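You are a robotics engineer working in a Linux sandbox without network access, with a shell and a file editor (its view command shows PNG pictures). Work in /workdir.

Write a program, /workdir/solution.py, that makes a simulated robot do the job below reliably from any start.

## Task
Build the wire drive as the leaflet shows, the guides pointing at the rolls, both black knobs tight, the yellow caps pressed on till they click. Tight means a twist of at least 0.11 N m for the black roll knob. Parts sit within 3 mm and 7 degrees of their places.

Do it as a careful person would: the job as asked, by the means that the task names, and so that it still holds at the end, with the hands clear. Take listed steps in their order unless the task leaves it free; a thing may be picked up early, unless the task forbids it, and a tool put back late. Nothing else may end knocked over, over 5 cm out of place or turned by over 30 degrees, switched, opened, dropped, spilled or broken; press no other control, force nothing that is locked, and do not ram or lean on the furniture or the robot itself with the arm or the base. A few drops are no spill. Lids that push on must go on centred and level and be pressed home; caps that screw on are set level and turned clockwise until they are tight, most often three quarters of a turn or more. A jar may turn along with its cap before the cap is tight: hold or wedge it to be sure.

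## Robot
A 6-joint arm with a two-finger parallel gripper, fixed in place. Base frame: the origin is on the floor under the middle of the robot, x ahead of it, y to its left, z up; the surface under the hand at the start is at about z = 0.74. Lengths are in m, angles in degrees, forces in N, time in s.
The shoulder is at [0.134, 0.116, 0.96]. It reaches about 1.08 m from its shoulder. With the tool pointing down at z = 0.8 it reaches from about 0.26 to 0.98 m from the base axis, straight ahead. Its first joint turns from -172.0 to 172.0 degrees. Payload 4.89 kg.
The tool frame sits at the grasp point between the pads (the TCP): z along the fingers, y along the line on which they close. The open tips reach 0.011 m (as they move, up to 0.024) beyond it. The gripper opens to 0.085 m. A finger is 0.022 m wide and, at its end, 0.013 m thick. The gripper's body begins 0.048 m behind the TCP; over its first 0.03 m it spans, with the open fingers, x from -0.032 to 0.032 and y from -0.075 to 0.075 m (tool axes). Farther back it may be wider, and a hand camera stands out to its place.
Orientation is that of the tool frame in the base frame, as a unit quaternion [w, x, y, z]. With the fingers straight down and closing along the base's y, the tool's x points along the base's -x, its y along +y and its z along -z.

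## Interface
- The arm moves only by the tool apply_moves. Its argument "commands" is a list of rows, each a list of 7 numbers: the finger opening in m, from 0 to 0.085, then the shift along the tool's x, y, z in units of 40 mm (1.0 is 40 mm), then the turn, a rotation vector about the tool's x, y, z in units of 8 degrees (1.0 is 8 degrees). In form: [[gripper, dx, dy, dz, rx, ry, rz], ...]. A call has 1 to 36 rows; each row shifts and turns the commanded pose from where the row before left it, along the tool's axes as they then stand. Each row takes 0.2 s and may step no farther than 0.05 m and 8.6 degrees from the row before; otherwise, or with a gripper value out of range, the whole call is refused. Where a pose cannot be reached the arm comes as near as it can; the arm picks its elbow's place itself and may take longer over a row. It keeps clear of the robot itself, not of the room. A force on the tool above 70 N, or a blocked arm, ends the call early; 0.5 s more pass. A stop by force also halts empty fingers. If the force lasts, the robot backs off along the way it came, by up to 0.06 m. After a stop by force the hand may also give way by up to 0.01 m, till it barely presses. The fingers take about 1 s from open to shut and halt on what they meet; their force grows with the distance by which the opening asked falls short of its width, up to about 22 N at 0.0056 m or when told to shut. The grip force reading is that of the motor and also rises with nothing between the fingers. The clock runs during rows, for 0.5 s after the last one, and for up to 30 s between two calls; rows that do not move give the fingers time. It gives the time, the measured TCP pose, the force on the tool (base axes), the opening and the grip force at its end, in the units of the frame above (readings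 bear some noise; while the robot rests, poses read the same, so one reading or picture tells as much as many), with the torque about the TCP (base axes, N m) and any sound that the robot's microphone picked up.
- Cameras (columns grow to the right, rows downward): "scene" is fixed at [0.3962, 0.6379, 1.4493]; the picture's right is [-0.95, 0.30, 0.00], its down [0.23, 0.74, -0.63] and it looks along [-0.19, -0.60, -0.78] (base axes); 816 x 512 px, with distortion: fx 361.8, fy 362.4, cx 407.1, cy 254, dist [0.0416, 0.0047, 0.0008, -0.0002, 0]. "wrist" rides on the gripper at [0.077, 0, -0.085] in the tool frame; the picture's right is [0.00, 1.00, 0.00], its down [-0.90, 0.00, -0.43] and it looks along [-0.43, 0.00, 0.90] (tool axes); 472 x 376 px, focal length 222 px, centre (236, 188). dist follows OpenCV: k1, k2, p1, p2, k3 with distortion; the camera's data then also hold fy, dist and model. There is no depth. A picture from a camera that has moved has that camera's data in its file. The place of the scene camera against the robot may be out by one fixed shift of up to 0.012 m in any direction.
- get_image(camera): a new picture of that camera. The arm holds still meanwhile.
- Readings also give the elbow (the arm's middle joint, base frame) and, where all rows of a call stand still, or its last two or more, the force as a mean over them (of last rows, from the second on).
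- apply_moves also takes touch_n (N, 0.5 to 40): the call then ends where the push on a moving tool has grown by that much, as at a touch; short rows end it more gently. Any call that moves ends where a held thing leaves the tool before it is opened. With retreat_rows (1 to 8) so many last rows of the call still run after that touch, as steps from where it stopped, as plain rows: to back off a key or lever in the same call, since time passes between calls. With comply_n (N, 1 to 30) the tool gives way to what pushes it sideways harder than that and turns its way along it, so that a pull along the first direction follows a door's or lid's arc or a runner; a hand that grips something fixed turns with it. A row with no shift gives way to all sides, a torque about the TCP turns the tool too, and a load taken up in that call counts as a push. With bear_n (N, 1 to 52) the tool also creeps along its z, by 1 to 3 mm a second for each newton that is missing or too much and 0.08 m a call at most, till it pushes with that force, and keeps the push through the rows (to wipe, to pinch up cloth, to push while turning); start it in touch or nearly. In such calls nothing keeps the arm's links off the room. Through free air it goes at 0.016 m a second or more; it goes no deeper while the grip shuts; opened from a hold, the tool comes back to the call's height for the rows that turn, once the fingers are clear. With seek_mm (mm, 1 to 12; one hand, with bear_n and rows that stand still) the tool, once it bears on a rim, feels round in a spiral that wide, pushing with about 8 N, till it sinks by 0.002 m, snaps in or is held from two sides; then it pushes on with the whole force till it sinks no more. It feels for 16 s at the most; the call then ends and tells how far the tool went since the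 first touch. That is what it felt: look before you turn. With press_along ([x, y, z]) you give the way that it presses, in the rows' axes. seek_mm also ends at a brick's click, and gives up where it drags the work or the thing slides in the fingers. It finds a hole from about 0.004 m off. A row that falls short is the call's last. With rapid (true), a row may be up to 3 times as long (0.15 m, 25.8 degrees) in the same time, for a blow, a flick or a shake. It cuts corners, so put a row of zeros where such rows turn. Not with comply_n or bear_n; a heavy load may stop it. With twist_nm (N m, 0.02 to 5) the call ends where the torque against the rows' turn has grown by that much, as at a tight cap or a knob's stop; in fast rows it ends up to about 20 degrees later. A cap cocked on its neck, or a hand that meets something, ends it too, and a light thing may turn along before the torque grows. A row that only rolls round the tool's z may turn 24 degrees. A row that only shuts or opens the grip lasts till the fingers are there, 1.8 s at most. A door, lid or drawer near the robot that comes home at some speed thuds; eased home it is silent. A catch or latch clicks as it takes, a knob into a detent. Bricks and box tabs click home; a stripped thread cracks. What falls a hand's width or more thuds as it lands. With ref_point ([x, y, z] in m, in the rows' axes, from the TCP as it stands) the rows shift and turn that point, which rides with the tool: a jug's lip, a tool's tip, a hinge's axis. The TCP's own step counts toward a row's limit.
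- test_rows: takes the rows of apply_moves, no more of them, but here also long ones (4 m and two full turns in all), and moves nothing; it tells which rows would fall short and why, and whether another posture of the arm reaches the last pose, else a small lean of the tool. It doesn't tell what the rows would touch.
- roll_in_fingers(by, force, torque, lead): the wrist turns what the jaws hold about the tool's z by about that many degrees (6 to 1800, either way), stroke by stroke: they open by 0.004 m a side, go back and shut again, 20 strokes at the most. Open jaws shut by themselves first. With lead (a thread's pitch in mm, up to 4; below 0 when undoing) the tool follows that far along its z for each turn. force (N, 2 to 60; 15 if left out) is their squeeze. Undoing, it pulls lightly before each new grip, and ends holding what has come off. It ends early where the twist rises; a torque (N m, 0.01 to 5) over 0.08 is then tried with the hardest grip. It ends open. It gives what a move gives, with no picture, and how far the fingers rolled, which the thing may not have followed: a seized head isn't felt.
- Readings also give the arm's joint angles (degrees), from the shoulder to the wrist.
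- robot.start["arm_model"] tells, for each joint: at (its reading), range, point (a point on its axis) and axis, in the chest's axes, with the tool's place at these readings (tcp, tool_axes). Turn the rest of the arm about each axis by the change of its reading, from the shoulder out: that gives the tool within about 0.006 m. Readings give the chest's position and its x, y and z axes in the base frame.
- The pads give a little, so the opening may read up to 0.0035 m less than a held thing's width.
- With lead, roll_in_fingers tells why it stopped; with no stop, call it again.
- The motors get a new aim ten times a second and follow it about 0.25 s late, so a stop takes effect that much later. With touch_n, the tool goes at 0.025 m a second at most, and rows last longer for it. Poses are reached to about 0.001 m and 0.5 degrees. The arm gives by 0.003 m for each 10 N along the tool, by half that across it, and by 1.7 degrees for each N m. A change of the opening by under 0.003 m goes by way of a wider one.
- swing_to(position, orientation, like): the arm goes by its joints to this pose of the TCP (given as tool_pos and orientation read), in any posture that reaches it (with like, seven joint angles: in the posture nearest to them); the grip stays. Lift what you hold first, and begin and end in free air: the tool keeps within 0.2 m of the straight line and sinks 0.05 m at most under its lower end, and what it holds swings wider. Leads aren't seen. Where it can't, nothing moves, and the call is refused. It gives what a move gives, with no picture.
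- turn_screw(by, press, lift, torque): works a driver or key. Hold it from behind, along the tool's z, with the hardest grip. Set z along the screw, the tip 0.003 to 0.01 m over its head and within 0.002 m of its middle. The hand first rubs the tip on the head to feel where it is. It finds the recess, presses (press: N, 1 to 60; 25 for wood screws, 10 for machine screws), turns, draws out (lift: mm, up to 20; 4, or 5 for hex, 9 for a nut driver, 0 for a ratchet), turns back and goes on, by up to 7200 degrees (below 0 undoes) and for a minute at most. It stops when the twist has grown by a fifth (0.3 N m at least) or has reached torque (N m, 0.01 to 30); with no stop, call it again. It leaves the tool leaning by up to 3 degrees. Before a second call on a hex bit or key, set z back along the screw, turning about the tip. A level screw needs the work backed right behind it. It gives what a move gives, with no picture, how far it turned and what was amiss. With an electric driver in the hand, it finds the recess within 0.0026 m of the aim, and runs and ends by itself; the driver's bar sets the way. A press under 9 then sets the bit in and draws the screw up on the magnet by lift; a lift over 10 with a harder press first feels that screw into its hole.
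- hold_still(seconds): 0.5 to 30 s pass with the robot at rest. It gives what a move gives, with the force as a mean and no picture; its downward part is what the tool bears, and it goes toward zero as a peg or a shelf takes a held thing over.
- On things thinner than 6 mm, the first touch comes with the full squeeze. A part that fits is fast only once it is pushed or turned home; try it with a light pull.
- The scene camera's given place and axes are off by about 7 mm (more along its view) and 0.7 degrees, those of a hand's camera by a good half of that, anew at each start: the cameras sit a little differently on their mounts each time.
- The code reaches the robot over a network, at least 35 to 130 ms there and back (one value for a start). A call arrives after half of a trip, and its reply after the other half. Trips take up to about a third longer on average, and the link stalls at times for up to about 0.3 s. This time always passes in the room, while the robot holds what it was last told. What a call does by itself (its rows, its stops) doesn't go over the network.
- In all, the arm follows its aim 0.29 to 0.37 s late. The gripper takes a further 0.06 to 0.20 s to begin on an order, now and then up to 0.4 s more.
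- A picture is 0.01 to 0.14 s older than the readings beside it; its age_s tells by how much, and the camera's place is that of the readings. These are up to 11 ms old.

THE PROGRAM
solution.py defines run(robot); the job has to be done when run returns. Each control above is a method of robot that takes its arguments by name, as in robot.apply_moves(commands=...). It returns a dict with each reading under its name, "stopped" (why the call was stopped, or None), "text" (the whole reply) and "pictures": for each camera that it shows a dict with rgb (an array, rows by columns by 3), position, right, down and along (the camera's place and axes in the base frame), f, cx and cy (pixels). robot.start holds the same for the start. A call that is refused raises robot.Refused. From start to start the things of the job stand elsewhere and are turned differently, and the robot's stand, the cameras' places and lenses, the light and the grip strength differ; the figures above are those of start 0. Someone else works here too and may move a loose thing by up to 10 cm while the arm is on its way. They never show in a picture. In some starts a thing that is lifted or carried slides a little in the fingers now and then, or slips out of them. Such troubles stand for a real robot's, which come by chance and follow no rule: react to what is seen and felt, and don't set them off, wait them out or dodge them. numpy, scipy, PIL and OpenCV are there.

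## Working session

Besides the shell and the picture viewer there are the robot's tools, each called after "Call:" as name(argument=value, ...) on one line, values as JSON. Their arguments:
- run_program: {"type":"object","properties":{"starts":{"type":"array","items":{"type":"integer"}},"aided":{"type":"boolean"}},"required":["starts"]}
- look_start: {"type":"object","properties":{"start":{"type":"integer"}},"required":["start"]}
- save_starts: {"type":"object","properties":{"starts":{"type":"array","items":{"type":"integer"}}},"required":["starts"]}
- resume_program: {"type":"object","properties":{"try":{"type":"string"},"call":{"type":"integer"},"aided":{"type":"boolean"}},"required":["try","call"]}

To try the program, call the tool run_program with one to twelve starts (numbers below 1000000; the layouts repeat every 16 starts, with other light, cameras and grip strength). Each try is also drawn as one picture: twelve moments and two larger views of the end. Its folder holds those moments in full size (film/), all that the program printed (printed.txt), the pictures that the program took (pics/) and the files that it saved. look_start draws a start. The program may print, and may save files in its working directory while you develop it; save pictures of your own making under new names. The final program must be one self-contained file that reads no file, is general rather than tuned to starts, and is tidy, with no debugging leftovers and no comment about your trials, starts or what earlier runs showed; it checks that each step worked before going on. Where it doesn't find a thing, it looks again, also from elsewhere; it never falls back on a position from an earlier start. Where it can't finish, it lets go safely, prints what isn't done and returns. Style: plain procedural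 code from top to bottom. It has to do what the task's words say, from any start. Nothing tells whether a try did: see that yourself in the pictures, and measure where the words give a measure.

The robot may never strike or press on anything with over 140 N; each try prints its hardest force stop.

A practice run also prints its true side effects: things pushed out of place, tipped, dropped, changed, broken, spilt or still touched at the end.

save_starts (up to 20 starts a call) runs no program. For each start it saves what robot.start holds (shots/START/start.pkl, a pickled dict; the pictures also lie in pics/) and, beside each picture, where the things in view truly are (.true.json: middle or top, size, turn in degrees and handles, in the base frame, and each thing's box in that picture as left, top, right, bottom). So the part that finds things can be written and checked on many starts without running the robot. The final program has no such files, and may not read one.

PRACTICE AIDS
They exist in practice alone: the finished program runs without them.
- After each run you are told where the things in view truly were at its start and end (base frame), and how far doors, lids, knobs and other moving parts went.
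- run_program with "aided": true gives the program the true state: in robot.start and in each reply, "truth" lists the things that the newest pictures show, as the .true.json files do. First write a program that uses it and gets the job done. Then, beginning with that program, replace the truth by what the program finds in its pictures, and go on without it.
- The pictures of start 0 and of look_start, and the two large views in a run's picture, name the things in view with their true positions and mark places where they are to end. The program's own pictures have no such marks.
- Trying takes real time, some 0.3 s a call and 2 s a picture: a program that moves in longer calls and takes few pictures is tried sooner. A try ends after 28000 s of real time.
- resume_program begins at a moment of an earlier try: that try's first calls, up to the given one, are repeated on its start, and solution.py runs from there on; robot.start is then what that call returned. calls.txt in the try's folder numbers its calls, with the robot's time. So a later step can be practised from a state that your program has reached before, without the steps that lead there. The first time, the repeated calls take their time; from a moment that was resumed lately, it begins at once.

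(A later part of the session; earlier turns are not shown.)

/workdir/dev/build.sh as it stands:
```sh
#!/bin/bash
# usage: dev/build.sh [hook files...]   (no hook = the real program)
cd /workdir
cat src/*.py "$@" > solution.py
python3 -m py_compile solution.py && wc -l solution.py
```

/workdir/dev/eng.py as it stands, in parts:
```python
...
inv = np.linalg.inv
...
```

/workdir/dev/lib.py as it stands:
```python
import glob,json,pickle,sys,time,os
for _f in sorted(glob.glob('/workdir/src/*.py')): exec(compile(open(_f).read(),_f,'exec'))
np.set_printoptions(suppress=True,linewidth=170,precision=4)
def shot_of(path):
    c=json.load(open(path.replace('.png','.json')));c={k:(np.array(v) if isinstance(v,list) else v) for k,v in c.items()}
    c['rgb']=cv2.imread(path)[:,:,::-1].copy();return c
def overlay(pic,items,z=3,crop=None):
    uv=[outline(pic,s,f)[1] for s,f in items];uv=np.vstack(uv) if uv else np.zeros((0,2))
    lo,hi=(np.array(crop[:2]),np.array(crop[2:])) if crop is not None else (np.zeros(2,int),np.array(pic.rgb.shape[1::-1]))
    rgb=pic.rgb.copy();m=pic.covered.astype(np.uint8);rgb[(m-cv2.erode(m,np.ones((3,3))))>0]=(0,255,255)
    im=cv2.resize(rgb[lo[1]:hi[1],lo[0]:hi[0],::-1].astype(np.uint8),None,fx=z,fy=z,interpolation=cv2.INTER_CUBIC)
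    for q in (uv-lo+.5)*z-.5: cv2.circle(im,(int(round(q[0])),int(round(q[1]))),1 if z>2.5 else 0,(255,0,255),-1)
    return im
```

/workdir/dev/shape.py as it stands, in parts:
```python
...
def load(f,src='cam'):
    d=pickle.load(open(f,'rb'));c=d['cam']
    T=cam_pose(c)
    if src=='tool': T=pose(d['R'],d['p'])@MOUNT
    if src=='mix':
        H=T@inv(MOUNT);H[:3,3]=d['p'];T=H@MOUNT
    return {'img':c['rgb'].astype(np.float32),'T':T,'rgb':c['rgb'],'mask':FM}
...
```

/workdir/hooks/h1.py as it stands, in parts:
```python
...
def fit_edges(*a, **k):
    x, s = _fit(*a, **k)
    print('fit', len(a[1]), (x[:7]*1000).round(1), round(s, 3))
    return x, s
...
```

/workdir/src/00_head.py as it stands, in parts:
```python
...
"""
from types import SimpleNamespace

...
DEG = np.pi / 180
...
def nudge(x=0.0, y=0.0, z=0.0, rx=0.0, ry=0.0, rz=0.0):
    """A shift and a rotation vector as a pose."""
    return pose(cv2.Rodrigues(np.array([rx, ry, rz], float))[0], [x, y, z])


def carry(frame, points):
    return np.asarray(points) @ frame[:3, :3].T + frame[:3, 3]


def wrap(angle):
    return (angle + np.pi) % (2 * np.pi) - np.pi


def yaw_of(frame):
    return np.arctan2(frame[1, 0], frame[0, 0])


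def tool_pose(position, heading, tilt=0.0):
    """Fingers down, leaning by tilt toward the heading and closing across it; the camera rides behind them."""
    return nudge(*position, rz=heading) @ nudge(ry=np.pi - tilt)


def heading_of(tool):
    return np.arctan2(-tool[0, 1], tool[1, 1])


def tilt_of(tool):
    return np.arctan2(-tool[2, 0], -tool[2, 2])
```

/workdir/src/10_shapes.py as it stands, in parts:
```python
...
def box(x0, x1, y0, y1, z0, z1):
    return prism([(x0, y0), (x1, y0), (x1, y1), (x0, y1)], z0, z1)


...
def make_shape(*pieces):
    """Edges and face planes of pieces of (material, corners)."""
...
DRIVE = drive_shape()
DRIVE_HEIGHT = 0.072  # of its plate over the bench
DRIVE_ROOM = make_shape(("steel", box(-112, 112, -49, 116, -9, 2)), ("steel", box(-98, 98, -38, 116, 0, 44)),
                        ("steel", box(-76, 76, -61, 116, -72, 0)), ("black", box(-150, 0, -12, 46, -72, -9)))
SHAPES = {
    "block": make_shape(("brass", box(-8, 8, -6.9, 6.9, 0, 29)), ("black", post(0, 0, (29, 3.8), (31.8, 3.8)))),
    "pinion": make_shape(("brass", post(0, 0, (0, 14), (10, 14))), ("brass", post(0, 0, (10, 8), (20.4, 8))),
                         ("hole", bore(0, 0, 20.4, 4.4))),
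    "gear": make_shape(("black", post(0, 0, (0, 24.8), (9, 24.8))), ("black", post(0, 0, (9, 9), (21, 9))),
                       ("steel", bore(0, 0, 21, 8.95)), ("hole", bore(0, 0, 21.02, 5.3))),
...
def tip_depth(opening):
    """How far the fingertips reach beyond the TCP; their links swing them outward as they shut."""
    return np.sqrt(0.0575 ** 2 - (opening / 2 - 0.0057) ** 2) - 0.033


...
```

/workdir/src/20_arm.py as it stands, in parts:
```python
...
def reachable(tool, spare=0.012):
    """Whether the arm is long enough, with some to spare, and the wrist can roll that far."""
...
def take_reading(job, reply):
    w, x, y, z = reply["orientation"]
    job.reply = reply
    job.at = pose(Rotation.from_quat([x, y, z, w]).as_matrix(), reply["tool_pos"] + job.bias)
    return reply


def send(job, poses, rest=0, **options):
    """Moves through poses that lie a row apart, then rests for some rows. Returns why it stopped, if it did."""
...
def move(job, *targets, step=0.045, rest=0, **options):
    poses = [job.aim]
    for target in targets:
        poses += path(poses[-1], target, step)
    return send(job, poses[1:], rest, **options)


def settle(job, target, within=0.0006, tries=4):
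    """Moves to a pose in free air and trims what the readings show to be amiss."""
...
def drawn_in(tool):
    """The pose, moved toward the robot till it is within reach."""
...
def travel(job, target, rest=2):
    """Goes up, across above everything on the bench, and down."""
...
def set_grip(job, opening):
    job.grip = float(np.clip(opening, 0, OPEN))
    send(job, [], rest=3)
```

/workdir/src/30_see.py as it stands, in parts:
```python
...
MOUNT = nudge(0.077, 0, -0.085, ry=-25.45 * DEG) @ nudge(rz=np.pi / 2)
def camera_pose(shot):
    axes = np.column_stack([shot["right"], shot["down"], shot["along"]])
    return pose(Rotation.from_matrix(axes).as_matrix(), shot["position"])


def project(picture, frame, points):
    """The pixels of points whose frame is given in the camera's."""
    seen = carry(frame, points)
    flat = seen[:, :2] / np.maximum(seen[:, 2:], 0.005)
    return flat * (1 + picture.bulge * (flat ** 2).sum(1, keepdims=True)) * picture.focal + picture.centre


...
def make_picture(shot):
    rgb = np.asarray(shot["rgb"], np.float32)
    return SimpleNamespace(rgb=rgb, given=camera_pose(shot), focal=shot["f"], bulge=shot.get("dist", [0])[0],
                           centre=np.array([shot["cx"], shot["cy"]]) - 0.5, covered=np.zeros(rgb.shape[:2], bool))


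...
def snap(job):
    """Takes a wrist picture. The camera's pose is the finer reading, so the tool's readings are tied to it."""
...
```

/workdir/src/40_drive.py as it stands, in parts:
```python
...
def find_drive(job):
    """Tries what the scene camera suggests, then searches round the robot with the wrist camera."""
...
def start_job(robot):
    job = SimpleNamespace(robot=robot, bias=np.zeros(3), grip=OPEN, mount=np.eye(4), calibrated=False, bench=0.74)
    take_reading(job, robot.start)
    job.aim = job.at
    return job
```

```bash
cd /workdir; ls runs/009_start8/pics runs/009_start8/film; python3 - <<'EOF'
import cv2,glob,numpy as np
rows=[]
for s in (0,4,8):
    fs=sorted(glob.glob(f'runs/009_start{s}/pics/*wrist.png'))[-4:]
    rows.append(np.hstack([cv2.imread(f) for f in fs]))
cv2.imwrite('v/a.png',np.vstack(rows))
EOF
```

```text
runs/009_start8/film:
00_0s.png
01_14s.png
02_14s.png
03_20s.png
04_25s.png
05_34s.png
06_34s.png
07_40s.png
08_52s.png
09_57s.png
10_57s.png
11_60s.png

runs/009_start8/pics:
000_scene.json
000_scene.png
000_wrist.json
000_wrist.png
003_wrist.json
003_wrist.png
006_wrist.json
006_wrist.png
009_wrist.json
009_wrist.png
011_wrist.json
011_wrist.png
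014_wrist.json
014_wrist.png
017_wrist.json
017_wrist.png
019_wrist.json
019_wrist.png
022_wrist.json
022_wrist.png
024_wrist.json
024_wrist.png
027_wrist.json
027_wrist.png
029_wrist.json
029_wrist.png
```

View /workdir/v/a.png

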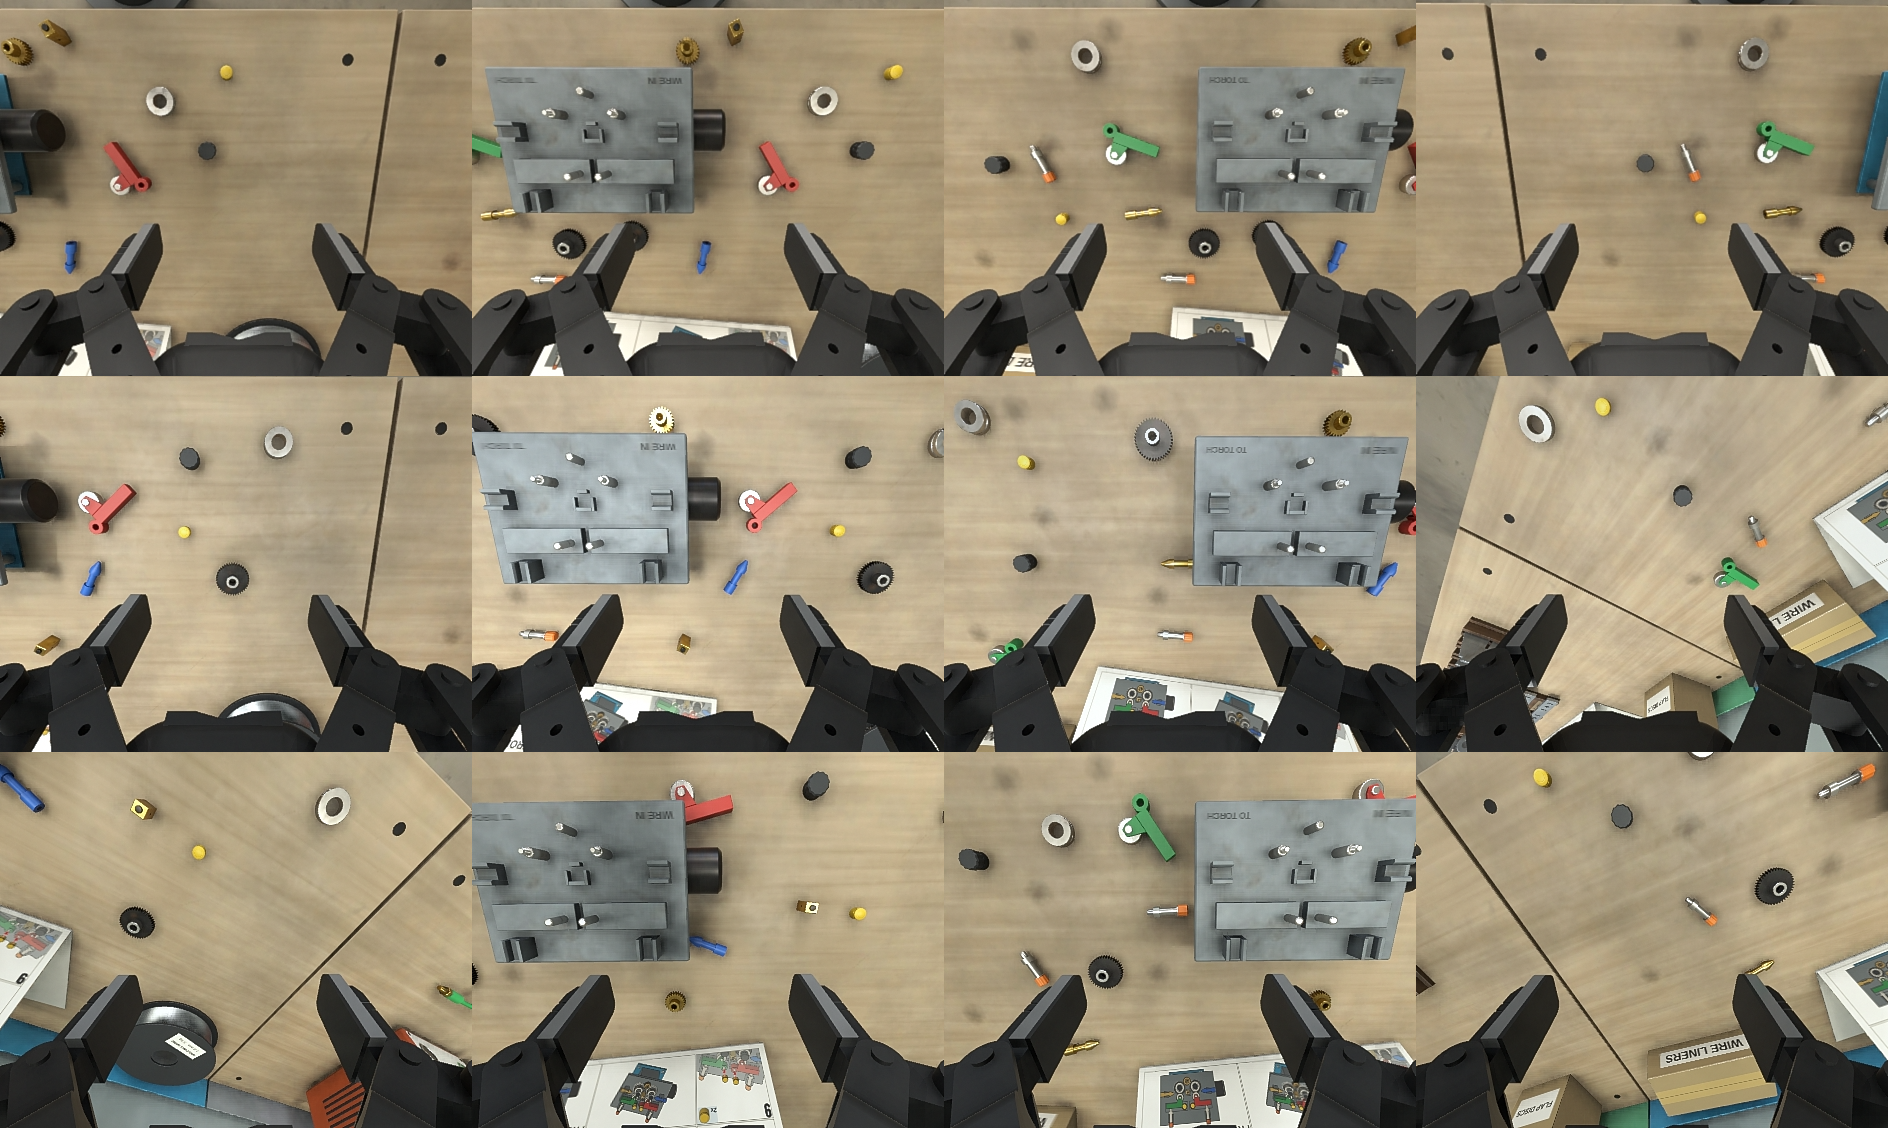

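View /workdir/runs/009_start8/film.png

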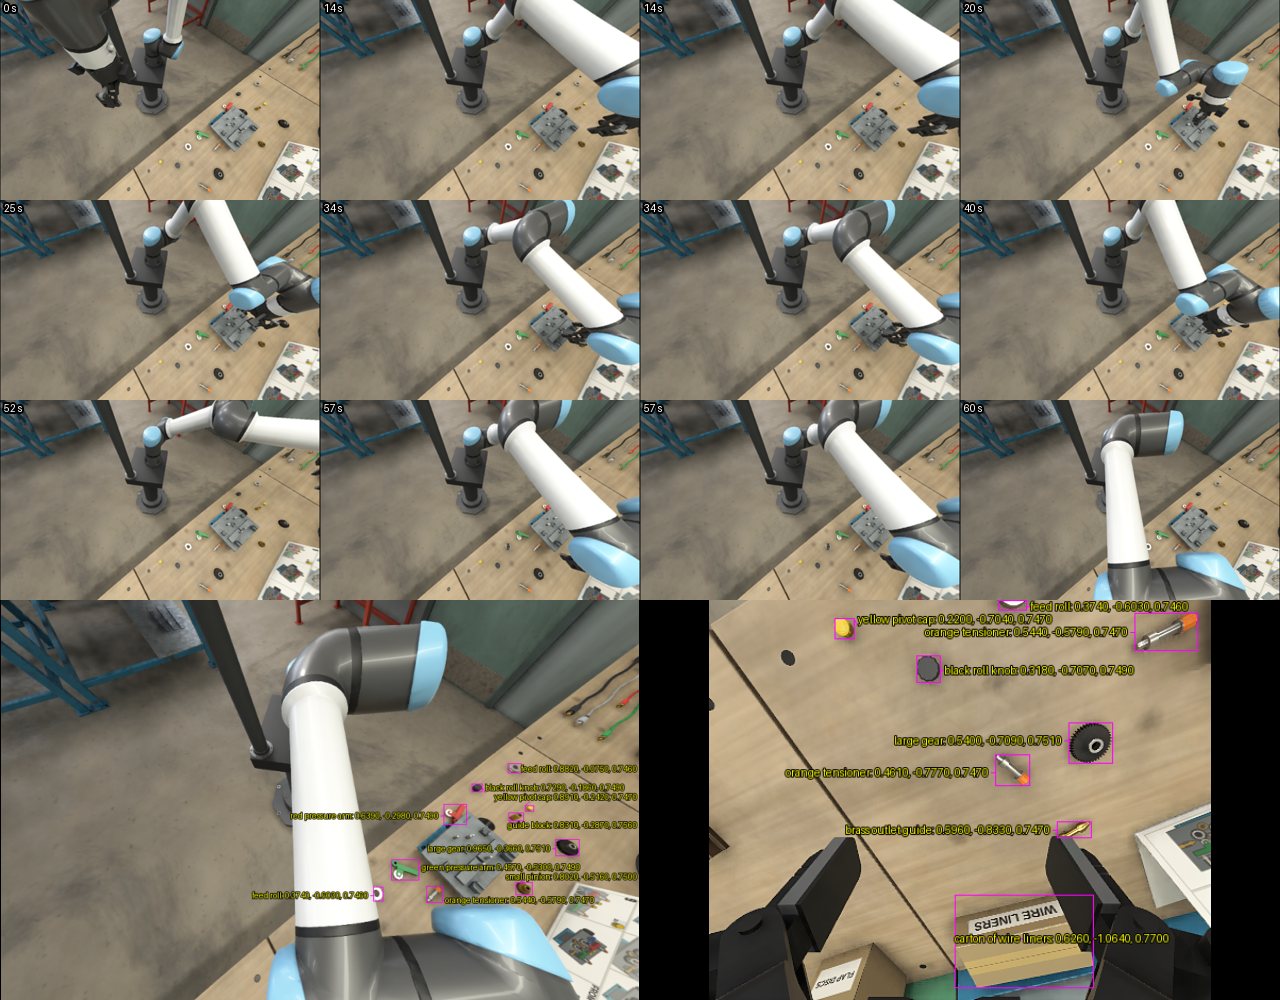

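```bash
cd /workdir; cat > dev/t5.py <<'EOF'
exec(open('/workdir/dev/lib.py').read())
out=[]
for s in (8,0,3,11,13,14):
    st=pickle.load(open(f'shots/{s}/start.pkl','rb'))
    pic=make_picture(st['pictures']['scene']);tool=camera_pose(st['pictures']['wrist'])@inv(MOUNT)
    F=inv(pic.given)@tool
    c=project(pic,F,np.array([[0.03,0,-0.08]]))[0];d=F[2,3]
    h=int(0.16*pic.focal/d);z=480/(2*h)
    M=np.array([[z,0,240-z*c[0]],[0,z,240-z*c[1]]]);im=cv2.warpAffine(pic.rgb[:,:,::-1].astype(np.uint8),M,(480,480),flags=cv2.INTER_CUBIC)
    im=np.clip(im*1.6,0,255).astype(np.uint8)
    for b in [box(60,100,-25,25,-125,-78)/1000]:
        p=project(pic,F,b)@M[:,:2].T+M[:,2]
        cv2.polylines(im,[cv2.convexHull(p.astype(np.int32))],True,(255,0,255),1)
    out.append(im)
cv2.imwrite('v/a.png',np.vstack([np.hstack(out[:3]),np.hstack(out[3:])]))
EOF
python3 dev/t5.py
```

```text
(no output)
```

View /workdir/v/a.png

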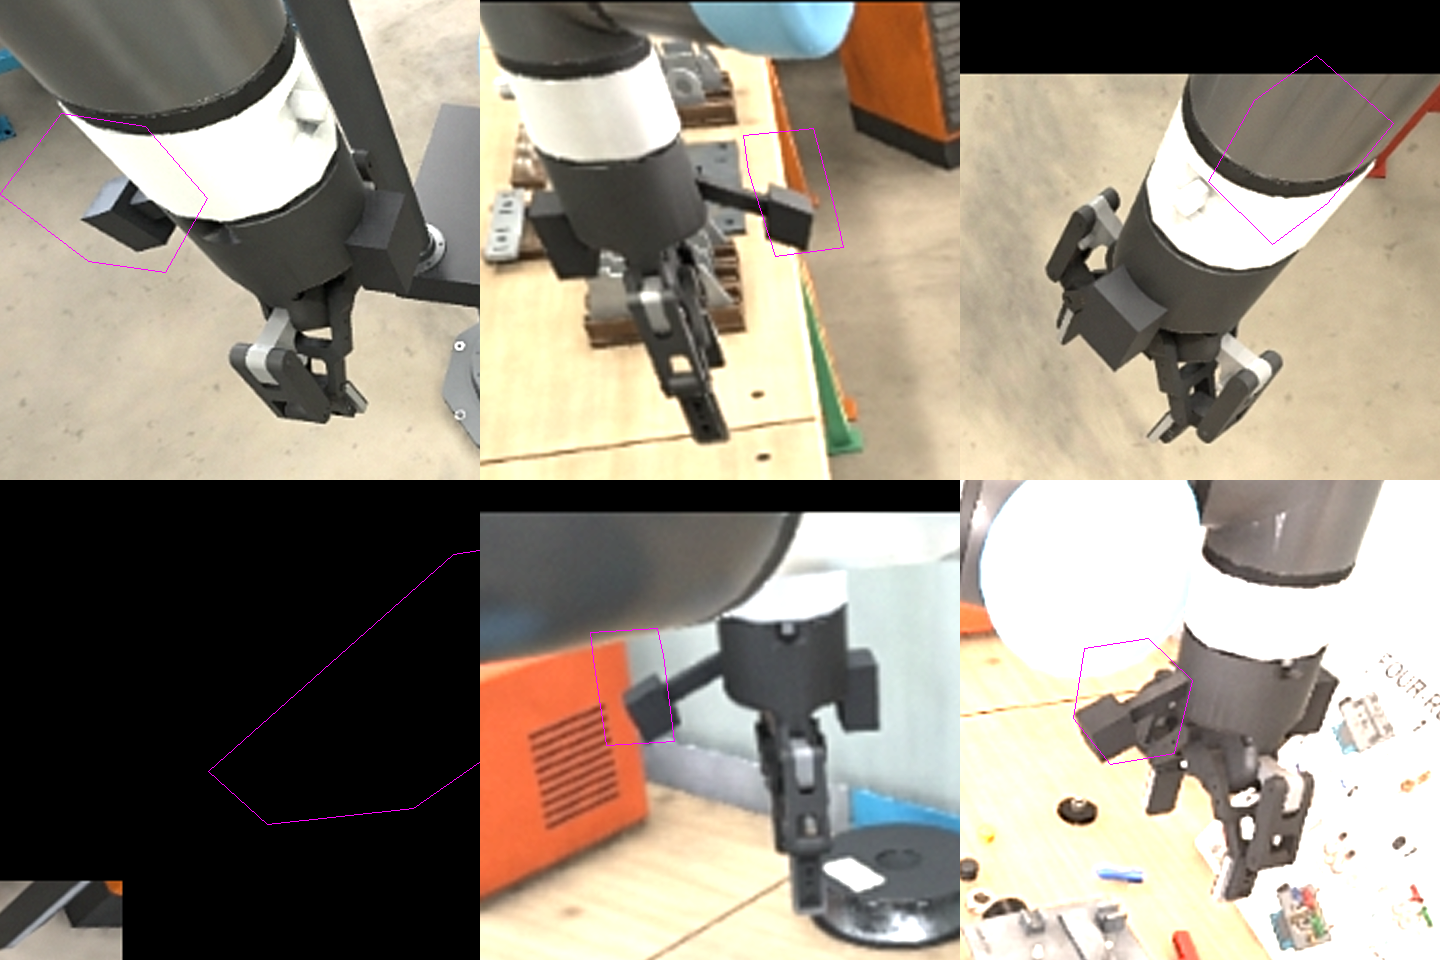

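```bash
cd /workdir
cat > src/60_plan.py <<'EOF'
# ---------------------------------------------------------------- choosing a grip

ANY_WAY = tuple(range(0, 360, 10))
# The fingertips' place on the part (mm), the part's width there, and the tool's headings against the part's x.
# The first grip of each part is the one to fit it with; the others only serve to fetch it to a better place.
GRIPS = {
    "block": [((0, 0, 12), 13.8, (0, 180)), ((0, 0, 12), 16, (90, 270))],
    "pinion": [((0, 0, 11.5), 16, ANY_WAY), ((0, 0, 2), 28, ANY_WAY)],
    "gear": [((0, 0, 10.5), 18, ANY_WAY), ((0, 0, 2), 48, ANY_WAY)],
    "roll": [((0, 0, 2), 37, ANY_WAY)],
    "blue guide": [((-25, 0, -5), 14, (180,)), ((0, 0, -5), 14, (0, 180)), ((-22, 0, -5), 14, (0, 180)),
                   ((15, 0, -5), 14, (0, 180)), ((0, 0, -5), 56, (90, 270))],
    "knob": [((0, 0, 9.5), 25, ANY_WAY), ((0, 0, 4), 25, ANY_WAY)],
    "green arm": [((43, -5.65, 2.5), 14.5, (0,)), ((43, -5.65, 2.5), 14.5, (180,)), ((62, -5.65, 2.5), 14.5, (0, 180)),
                  ((16, -21, 2.5), 46, (0, 180)), ((16, -31, 2.5), 28.4, (90, 270))],
    "cap": [((0, 0, 3), 16, ANY_WAY)],
}
GRIPS["brass guide"] = GRIPS["tensioner"] = GRIPS["blue guide"]
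GRIPS["red arm"] = [((-x, y, z), width, tuple(180 - turn for turn in turns))
                    for (x, y, z), width, turns in GRIPS["green arm"]]


def lattice(x, y, z):
    return np.stack(np.meshgrid(x, y, z), -1).reshape(-1, 3)


@cache
def hand_points(width, opening):
    """Points that fill the room taken by the hand while it shuts from the opening to the width."""
    tip, sides = tip_depth(width), []
    for back in np.arange(0, 0.073, 0.004):
        wide = np.interp(back, [0.017, 0.02, 0.048, 0.072], [0.011, 0.014, 0.014, 0.02])
        thick = np.interp(back, [0.017, 0.048], [0.013, 0.034])
        sides.append(lattice(np.linspace(-wide, wide, 6), np.linspace(width / 2, opening / 2 + thick, 6), tip - back))
    sides.append(lattice(np.linspace(-0.032, 0.032, 7), np.linspace(0, opening / 2 + 0.034, 7), [-0.048, -0.063]))
    sides.append(lattice(np.linspace(-0.06, 0.042, 9), np.linspace(0, 0.06, 6), [-0.078, -0.1, -0.13, -0.16]))
    sides.append(lattice(np.linspace(0.055, 0.097, 5), [0, 0.008, 0.016], [-0.076, -0.1, -0.12]))
    points = np.vstack(sides)
    return np.vstack([points, points * [1, -1, 1]])


def gap(points, things, enough=0.03):
    """The least distance of the points from things with a shape and a frame; below 0 where they sink in."""
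    for thing in things:
        local = carry(inv(thing.frame), points)
        low, high = thing.shape.corners.min(0), thing.shape.corners.max(0)
        local = local[((local > low - enough) & (local < high + enough)).all(1)]
        for planes in thing.shape.planes if len(local) else []:
            enough = min(enough, (local @ planes[:, :3].T + planes[:, 3]).max(1).min())
    return enough


def fixtures(job):
    return [SimpleNamespace(shape=shape, frame=job.drive) for shape in (DRIVE, STAND)] + job.fitted


def grip_pose(frame, tips, width, turn, tilt):
    """The tool's pose for a grip. A leaning finger reaches as deep with its corner as an upright one."""
    heading, lean = yaw_of(frame) + turn, abs(tilt)
    ahead = np.sign(tilt) * 0.011 * (np.cos(lean) - 1 + lean / (45 * DEG))
    point = carry(frame, tips) + [ahead * np.cos(heading), ahead * np.sin(heading), 0.011 * np.sin(lean)]
    return tool_pose(point, heading, tilt) @ nudge(z=-tip_depth(width))


def rate_grip(job, part, tool, width, margin):
    """How much room the hand has in this grip; None if it has none or the arm can't get there."""
    if not (reachable(tool) and reachable(tool @ nudge(z=-0.05), 0.004)):
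        return None
    points = carry(tool, hand_points(width, width + 2 * margin))
    if points[:, 2].min() < job.bench + 0.001:
        return None
    others = [other for other in job.loose if other is not part and distance(other.frame, tool) < 0.2]
    room = gap(points, others + fixtures(job), 0.012)
    if room < 0.002 or gap(carry(tool, hand_points(width + 0.004, width + 2 * margin)), [part], 0.001) < 0:
        return None
    backward = carry(inv(job.drive), points)
    return room + margin - 0.3 * max((backward[:, 1] - 0.5 * (points[:, 2] - job.bench)).max() - 0.3, 0)


def choose_grip(job, part):
    """The best grip to fit the part with or, failing that, to fetch it with."""
    for tilts in ([0], [-10, 10, -20, 20], [-30, 30, -40, -50]):
        options = []
        for rank, (tips, width, turns) in enumerate(GRIPS[part.name]):
            skews = [0] if len(turns) > 4 else [0, -5, 5, -10, 10]
            for turn, skew, tilt, margin in product(turns, skews, tilts, (0.007, 0.0035)):
                tool = grip_pose(part.frame, np.array(tips) / 1000, width / 1000, (turn + skew) * DEG, tilt * DEG)
                room = rate_grip(job, part, tool, width / 1000, margin)
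                if room is not None:
                    final = rank == 0 and tilt == 0
                    effort = abs(wrap(heading_of(tool) - heading_of(job.aim))) + 0.4 * abs(skew) + 0.2 * abs(tilt)
                    options.append(SimpleNamespace(tool=tool, width=width / 1000, opening=width / 1000 + 2 * margin,
                                                   final=final, merit=final + room - 0.001 * (effort + rank)))
        if options:
            return max(options, key=lambda option: option.merit)
    return None


EOF
python3 - <<'EOF'
import re
s=open('src/00_head.py').read()
s=s.replace("from types import SimpleNamespace","from functools import cache\nfrom itertools import product\nfrom types import SimpleNamespace")
s=s.replace("def wrap(angle):","def distance(a, b):\n    \"\"\"Between two poses, seen from above.\"\"\"\n    return norm(a[:2, 3] - b[:2, 3])\n\n\ndef wrap(angle):")
open('src/00_head.py','w').write(s)
s=open('src/10_shapes.py').read()
a=s.index("DRIVE_ROOM =");b=s.index("SHAPES = {")
s=s[:a]+'''STAND = make_shape(("blue", box(-76, 76, -61, 116, -72, -7)), ("black", box(-150, 0, -12, 46, -72, -7)))
'''+s[b:]
open('src/10_shapes.py','w').write(s)
for f in ('src/20_arm.py','src/30_see.py','src/40_drive.py'):
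    s=open(f).read()
    s=re.sub(r'\bdistance\b(?=[,) :\n\]]| \*| in)(?! from)', 'reach_', s) if False else s
EOF
grep -n "distance" src/*.py; python3 --version
```

```text
src/00_head.py:38:def distance(a, b):
src/20_arm.py:94:    for distance in np.arange(0, 0.3, 0.005):
src/20_arm.py:95:        nearer = nudge(*inward * distance / norm(inward)) @ tool
src/30_see.py:51:def view_pose(job, target, heading, distance, slant=0.0, tilt=0.0):
src/30_see.py:52:    """The tool's pose with the camera at this distance from the target, looking at it slant off the vertical."""
src/30_see.py:54:    tool = tool_pose(target - distance * np.array(ray), heading, tilt) @ nudge(*-MOUNT[:3, 3])
src/30_see.py:58:def look_at(job, target, heading, distance, slant=0.0, tilt=0.0):
src/30_see.py:61:    views = [view_pose(job, target, heading, distance, slant, tilt)]
src/30_see.py:62:    views += [view_pose(job, target, outward, distance, a * DEG, max(a - 10, 0) * DEG) for a in range(10, 55, 5)]
src/40_drive.py:58:    for turn, distance, slant, tilt in [(0, 0.18, 38, 24), (90, 0.18, 15, 0), (90, 0.18, 38, 24), (0, 0.17, -4, -22),
src/40_drive.py:61:        pictures.append(look_at(job, carry(drive, [0, 0.025, 0]), heading, distance, slant * DEG, tilt * DEG))
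src/60_plan.py:43:    """The least distance of the points from things with a shape and a frame; below 0 where they sink in."""
src/60_plan.py:72:    others = [other for other in job.loose if other is not part and distance(other.frame, tool) < 0.2]
Python 3.13.15
```

```bash
cd /workdir; sed -i 's/^def distance(a, b):/def apart(a, b):/; s/"""Between two poses, seen from above."""/"""The distance between two poses, seen from above."""/' src/00_head.py; sed -i 's/and distance(other.frame, tool)/and apart(other.frame, tool)/' src/60_plan.py
cat > hooks/truth.py <<'EOF'
import pickle, time
NAMES = {"small pinion": "pinion", "guide block": "block", "blue inlet guide": "blue guide", "brass outlet guide": "brass guide", "large gear": "gear", "feed roll": "roll", "red pressure arm": "red arm", "green pressure arm": "green arm", "orange tensioner": "tensioner", "black roll knob": "knob", "yellow pivot cap": "cap"}
def true_part(t):
    name = NAMES[t['name']]; c = np.array(t['centre'], float); yaw = t['yaw'] * DEG
    if 'guide' in name or name == 'tensioner': f = nudge(*c, rz=yaw + np.pi)
    elif 'arm' in name: f = nudge(*c, rz=yaw) @ nudge(-0.0307 if name[0] == 'g' else 0.0307, 0.0177, -0.0093)
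    else: f = nudge(*c, rz=yaw) @ nudge(z=-t['size'][2] / 2)
    return SimpleNamespace(name=name, shape=SHAPES[name], frame=f, tilt=t.get('tilt', 0))
def true_parts(truth): return [true_part(t) for t in truth or [] if t['name'] in NAMES]
def six(f): return np.r_[f[:3, 3] * 1000, Rotation.from_matrix(f[:3, :3]).as_rotvec() / DEG].round(1)
EOF
cat > dev/t6.py <<'EOF'
exec(open('/workdir/dev/lib.py').read());exec(open('/workdir/hooks/truth.py').read())
D="0(.629,.02,-90) 1(.49,.52,-45) 2(.33,.54,-45) 3(.39,.58,-45) 4(.529,-.331,-90) 5(.325,.494,-45) 6(.40,.54,-45) 7(.44,.54,-45) 8(.60,-.431,-135) 9(.57,-.20,-135) 10(.34,.44,-45) 11(.42,.40,-45) 12(.71,.18,-90) 13(.33,.39,-45) 14(.50,0,-90) 15(.39,.31,-45)"
t0=time.time()
for e in D.split():
    k,r=e.split('(');x,y,a=map(float,r[:-1].split(','))
    th={}
    for f in glob.glob(f'shots/{k}/pics/*.true.json'):
        for t in json.load(open(f))['things']: th[tuple(t['centre'])]=t
    job=SimpleNamespace(drive=nudge(x,y,.812,rz=a*DEG),bench=.74,loose=true_parts(th.values()),fitted=[],aim=tool_pose([x,y,.9],(a+90)*DEG))
    out=[]
    for p in job.loose:
        g=choose_grip(job,p)
        if g is None or not g.final or g.merit<1.008:
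            out.append(f"{p.name} uv{carry(inv(job.drive),p.frame[:3,3])[:2].round(2)} r{norm(p.frame[:2,3]-[.06,0]):.2f} "+('NONE' if g is None else f"{'F' if g.final else 'fetch'} t{tilt_of(g.tool)/DEG:.0f} m{(g.merit-g.final)*1000:.0f}"))
    print(k,'; '.join(out))
print(time.time()-t0)
EOF
OMP_NUM_THREADS=1 python3 dev/t6.py
```

```text
0 
1 red arm uv[-0.28  0.14] r0.88 fetch t0 m13; green arm uv[0.3  0.22] r0.92 fetch t0 m15
2 gear uv[-0.24  0.27] r0.94 fetch t10 m17
3 block uv[-0.17  0.01] r0.74 NONE; gear uv[-0.46  0.08] r0.97 fetch t20 m15; red arm uv[-0.21  0.06] r0.81 F t0 m7
4 brass guide uv[0.13 0.1 ] r0.73 fetch t0 m5; green arm uv[0.39 0.24] r1.02 NONE; tensioner uv[0.33 0.23] r0.96 fetch t20 m15
5 tensioner uv[0.14 0.11] r0.65 fetch t0 m4
6 brass guide uv[0.25 0.21] r0.84 F t0 m6; gear uv[-0.29  0.2 ] r0.92 fetch t10 m17; green arm uv[ 0.15 -0.08] r0.54 fetch t0 m5
7 brass guide uv[0.16 0.14] r0.79 fetch t0 m15; red arm uv[-0.18  0.1 ] r0.81 fetch t0 m4; green arm uv[0.5  0.16] r0.90 fetch t0 m17
8 brass guide uv[0.29 0.28] r0.99 fetch t20 m7; gear uv[-0.3   0.21] r0.98 fetch t20 m15; red arm uv[-0.1  -0.04] r0.67 fetch t0 m5; tensioner uv[0.14 0.07] r0.75 fetch t0 m14; green arm uv[ 0.17 -0.07] r0.63 fetch t0 m14
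9 brass guide uv[0.05 0.15] r0.68 fetch t0 m4; green arm uv[0.19 0.09] r0.60 F t0 m3; tensioner uv[ 0.12 -0.1 ] r0.42 F t0 m4; cap uv[-0.46  0.1 ] r0.91 fetch t10 m17
10 tensioner uv[ 0.1  -0.08] r0.43 fetch t20 m8; green arm uv[0.16 0.19] r0.70 F t0 m7
11 block uv[-0.15 -0.01] r0.55 NONE; blue guide uv[-0.09  0.18] r0.72 F t0 m5; tensioner uv[0.03 0.18] r0.72 F t0 m7
12 pinion uv[-0.17  0.03] r0.77 fetch t-10 m7; knob uv[-0.44  0.08] r0.96 fetch t20 m15
13 
14 pinion uv[-0.13 -0.04] r0.42 NONE; gear uv[0.12 0.01] r0.46 fetch t-20 m11; tensioner uv[0.15 0.11] r0.57 fetch t0 m14
15 pinion uv[-0.02 -0.05] r0.41 NONE
94.71408009529114
```

```bash
cd /workdir; cat > hooks/h2.py <<'EOF'
STEPS = [("block", (0, 18.5, 0), 0, 6.6), ("pinion", (0, -21.2, 0), 0, 21.3), ("gear", (-32, 0, 0), 0, 30.3), ("gear", (32, 0, 0), 0, 30.3),
         ("roll", (-32, 0, 9), 0, 21.3), ("roll", (32, 0, 9), 0, 21.3), ("blue guide", (-84, 18.5, 15.1), 0, 10), ("brass guide", (84, 18.5, 15.1), 180, 10),
         ("knob", (-32, 0, 21.9), 0, 8.4), ("knob", (32, 0, 21.9), 0, 8.4), ("red arm", (-16, 64.2, 9.7), 0, 25.1), ("green arm", (16, 64.2, 9.7), 0, 25.1),
         ("tensioner", (-70, 94.7, 17.6), -90, 10), ("tensioner", (70, 94.7, 17.6), -90, 10), ("cap", (-16, 64.2, 25.2), 0, 9.6), ("cap", (16, 64.2, 25.2), 0, 9.6)]
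LOG = []
def shoot(job):
    r = job.robot.get_image(camera='wrist')
    class R: 
        def get_image(self, camera): return r
    robot, job.robot = job.robot, R()
    pic = snap(job); job.robot = robot
    pic.truth = true_parts(r.get('truth'))
    return pic
def refine(job, part, pic, reach=3):
    f0 = part.frame
    x, s = fit_edges(part.shape, [pic], lambda p, x: inv(p.camera) @ f0 @ nudge(x[0], x[1], rz=x[2]), [.002, .002, .05], reach=reach)
    part.frame = f0 @ nudge(x[0], x[1], rz=x[2])
    return (x * [1000, 1000, 1 / DEG]).round(1), round(s, 2)
def nearest(pic, name, f):
    c = [p for p in pic.truth if p.name == name]
    return min(c, key=lambda p: norm(p.frame[:3, 3] - f[:3, 3])) if c else None
def state(job): 
    r = job.reply
    return f"F{np.round(r['contact_force'], 1)} T{np.round(r['wrist_torque'], 2)} op{r['opening']*1000:.1f} stop={r['stopped']}"
def do_step(job, k):
    name, at, yaw, entry = STEPS[k]
    seat = job.drive @ nudge(*np.array(at) / 1000, rz=yaw * DEG)
    part = min((p for p in job.loose if p.name == name), key=lambda p: apart(p.frame, seat))
    g = choose_grip(job, part)
    for h in (0.11, 0.05):
        job.grip = g.opening
        if h > .1: travel(job, drawn_in(g.tool @ nudge(z=-h)))
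        else: move(job, g.tool @ nudge(z=-h), rest=2)
        pic = shoot(job)
        t = nearest(pic, name, part.frame)
        if t is not None and apart(t.frame, part.frame) > .004: print('  moved', name); part.frame = t.frame
        if name not in ('blue guide', 'brass guide', 'tensioner'): part.frame[2, 3] = job.bench
        else: part.frame[2, 3] = job.bench + part.shape.corners[:, 2].max()
        print(k, name, 'refine', *refine(job, part, pic))
        g = choose_grip(job, part)
    settle(job, g.tool @ nudge(z=-0.03), within=0.001)
    move(job, g.tool, step=0.01, touch_n=8, rest=2)
    set_grip(job, 0)
    pic = shoot(job)
    print('  gripped', g.final, six(inv(g.tool) @ job.at), state(job), *refine(job, part, pic))
    hold = inv(job.at) @ part.frame
    job.loose.remove(part)
    turns = ANY_WAY if len(GRIPS[name][0][2]) > 4 else (0, 180) if name == 'block' else (0,)
    opts = []
    for turn in turns:
        tool = seat @ nudge(rz=turn * DEG) @ inv(hold)
        if reachable(tool):
            opts.append((gap(carry(tool, hand_points(g.width, g.width + .008)), fixtures(job), 0.01) - .001 * abs(wrap(heading_of(tool) - yaw_of(job.drive) - np.pi / 2)), turn, tool))
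    room, turn, tool = max(opts, key=lambda o: o[0])
    seat = seat @ nudge(rz=turn * DEG)
    tool = tool_pose(tool[:3, 3], heading_of(tool)); tool = nudge(*(seat[:3, 3] - (tool @ hold)[:3, 3])) @ tool
    travel(job, nudge(z=entry / 1000 + .006) @ tool)
    pic = shoot(job)
    x, s = fit_edges(part.shape, [pic], lambda p, x: inv(p.camera) @ p.tool @ hold @ nudge(*x), [.001] * 3 + [.02] * 3, reach=2)
    t = nearest(pic, name, job.at @ hold)
    print('  room', round(room * 1000, 1), 'in hand', six(nudge(*x)), round(s, 2), 'truth', None if t is None else (six(inv(job.at) @ t.frame) - six(hold))[:3], state(job))
    settle(job, nudge(z=entry / 1000 + .003) @ tool)
    move(job, nudge(z=-.003) @ tool, step=0.005, touch_n=5)
    print('  touch', six(inv(seat) @ job.at @ hold), state(job))
    if (job.at @ hold)[2, 3] - seat[2, 3] > .0015 and name not in ('knob', 'cap'):
        send(job, [], rest=3, bear_n=10, seek_mm=3)
        print('  seek', six(inv(seat) @ job.at @ hold), state(job), job.reply['text'][:300])
    if name == 'knob':
        r = take_reading(job, job.robot.roll_in_fingers(by=1440, force=15, torque=0.16, lead=1.0)); job.aim = job.at
        print('  roll', six(inv(seat) @ job.at @ hold), state(job), r['text'][:400])
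    if name == 'cap':
        send(job, [], rest=10, bear_n=25)
        print('  press', six(inv(seat) @ job.at @ hold), state(job), job.reply['text'][:400])
    set_grip(job, g.width + .008)
    move(job, nudge(z=.05) @ job.aim, step=0.02, rest=2)
    pic = shoot(job)
    t = nearest(pic, name, seat)
    part.frame = seat
    job.fitted.append(part)
    print('  result', None if t is None else (six(inv(job.drive) @ t.frame), t.tilt), 'clock', job.reply['clock'])
def run(robot):
    np.set_printoptions(suppress=True, linewidth=200)
    job = start_job(robot)
    job.loose, job.fitted = true_parts(robot.start['truth']), []
    find_drive(job)
    for k in range(16):
        do_step(job, k)
EOF
dev/build.sh hooks/truth.py hooks/h2.py
```

```text
746 solution.py
```

Call:
run_program(starts=[0], aided=true)

```text
start 0: the program crashed; ended at 581 s after 246 calls; force stops 0; side effects: drive tension is still touched; picture: runs/010_start0/film.png
truly, at the start (base frame, m): small pinion middle [0.543, 0.122, 0.75], turned -98.0 degrees; guide block middle [0.526, 0.182, 0.756], turned 26.0 degrees; blue inlet guide middle [0.845, 0.142, 0.747], turned 168.0 degrees; brass outlet guide middle [0.77, -0.167, 0.747], turned -81.0 degrees; large gear middle [0.807, 0.029, 0.751], turned -55.0 degrees; feed roll middle [0.605, 0.306, 0.746], turned -50.0 degrees; red pressure arm middle [0.704, 0.24, 0.749], turned 32.0 degrees; orange tensioner middle [0.694, -0.315, 0.747], turned 23.0 degrees; large gear middle [0.821, -0.073, 0.751], turned -70.0 degrees; feed roll middle [0.552, -0.236, 0.746], turned 30.0 degrees; green pressure arm middle [0.674, -0.186, 0.749], turned 70.0 degrees; orange tensioner middle [0.885, -0.115, 0.747], turned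 88.0 degrees; black roll knob middle [0.671, 0.369, 0.749], turned 170.0 degrees; yellow pivot cap middle [0.569, 0.397, 0.747], turned 51.0 degrees; black roll knob middle [0.695, -0.379, 0.749], turned 150.0 degrees; yellow pivot cap middle [0.78, -0.295, 0.747], turned -38.0 degrees
truly, at the end (base frame, m): small pinion middle [0.609, 0.02, 0.822], turned 108.0 degrees; guide block middle [0.648, 0.02, 0.828], turned -90.0 degrees; blue inlet guide middle [0.648, 0.104, 0.828], turned 90.0 degrees; brass outlet guide middle [0.648, -0.064, 0.828], turned -90.0 degrees; large gear middle [0.63, 0.052, 0.823], turned 31.0 degrees; feed roll middle [0.63, 0.052, 0.828], turned 30.0 degrees; red pressure arm middle [0.675, 0.066, 0.832], turned -89.0 degrees; orange tensioner middle [0.694, -0.315, 0.747], turned 23.0 degrees; large gear middle [0.63, -0.012, 0.823], turned 130.0 degrees; feed roll middle [0.629, -0.012, 0.828], turned 25.0 degrees; green pressure arm middle [0.676, -0.026, 0.832], turned -92.0 degrees; orange tensioner middle [0.885, -0.115, 0.747], turned 88.0 degrees; black roll knob middle [0.63, 0.052, 0.847], turned -79.0 degrees; yellow pivot cap middle [0.569, 0.397, 0.747], turned 51.0 degrees; black roll knob middle [0.63, -0.012, 0.847], turned -39.0 degrees; yellow pivot cap middle [0.78, -0.295, 0.747], turned -38.0 degrees
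7
tool_pos: [0.6304, -0.0116, 0.873]
orientation: [0.006, 0.995, 0.096, -0.005]
contact_force: [0.9, 0.2, 0.3]
mean force: [-0.08, 0.03, 0.07]
wrist_torque: [0.0, -0.01, -0.01]
opening: 0.0377
grasp_force: 0.0
joint angles: [-14.4, 20.5, 0.0, 107.8, 128.0, 90.8, 154.6]
elbow: [0.2066, -0.0297, 1.3572]
chest position: [-0.0001, -0.0002, 0.96]
chest axes: [[1.0, 0.0, 0.0], [0.0, 1.0, 0.0]
  result (array([31.6,  1.1, 25.3,  0. ,  0. , 50.7]), 0) clock 507.9
10 red arm refine [-1.2  0.7  0.1] 0.64
10 red arm refine [ 0.4  0.2 -0.1] 0.57
  gripped True [-0.3  0.3  0.8 -0.   0.  -0.1] F[-0.5  0.2  0.2] T[-0.02 -0.01  0.  ] op15.7 stop=None [ 0.1  0.  -0.7] 0.47
  room 0.1 in hand [ 0.3 -0.1  0.7  0.6 -0.3 -0.3] 0.47 truth [-0.9 -1.1  0.1] F[-0.5  0.  -1.1] T[ 0.04 -0.01  0.01] op15.7 stop=None
  touch [ 0.4 -0.1  0.8 -0.   0.2  0.1] F[1.  0.4 0.9] T[ 0.08 -0.04  0.03] op15.7 stop=stopped in row 7: the force on the tool changed by as much as was asked; the commanded pose now lies on the row's line, as far along as the tool got
  result (array([-15.7,  64.6,  10.5,   0. ,   0. ,   0.7]), 0) clock 536.5
11 green arm refine [-1.3  1.6  0.6] 0.6
11 green arm refine [ 0.3 -0.1 -0.2] 0.53
  gripped True [ 2.2  0.7 -1.  -0.1  0.1  0. ] F[0.  0.  0.3] T[0.02 0.02 0.01] op15.7 stop=None [-1.5  0.5  0.5] 0.42
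  room 0.5 in hand [-0.2 -0.3  1.2  0.3  0.4  0.2] 0.45 truth [-0.6  1.5  0.1] F[ 0.1 -0.1 -1. ] T[-0.01  0.01 -0.01] op15.7 stop=None
  touch [-0.4 -0.3  0.4 -0.2 -0.1 -0.2] F[ 0.6 -0.2  0.7] T[-0.07 -0.03  0.01] op15.7 stop=stopped in row 7: the force on the tool changed by as much as was asked; the commanded pose now lies on the row's line, as far along as the tool got
  result (array([15.9, 66. , 10.5,  0. ,  0. , -2.3]), 0) clock 564.6
12 tensioner refine [-0.1 -1.6  0.2] 0.51
12 tensioner refine [-0.7  0.4  0.1] 0.4
  gripped True [-1.7  0.6  1.   0.1  0.1  0.2] F[-0.9 -0.5  1.8] T[ 0.02 -0.03  0.01] op14.6 stop=None [ 0.  -0.2  0.6] 0.41
Traceback (most recent call last):
  File "solution.py", line 746, in run
    do_step(job, k)
    ~~~~~~~^^^^^^^^
  File "solution.py", line 706, in do_step
    job.loose.remove(part)
    ~~~~~~~~~~~~~~~~^^^^^^
ValueError: The truth value of an array with more than one element is ambiguous. Use a.any() or a.all()
```

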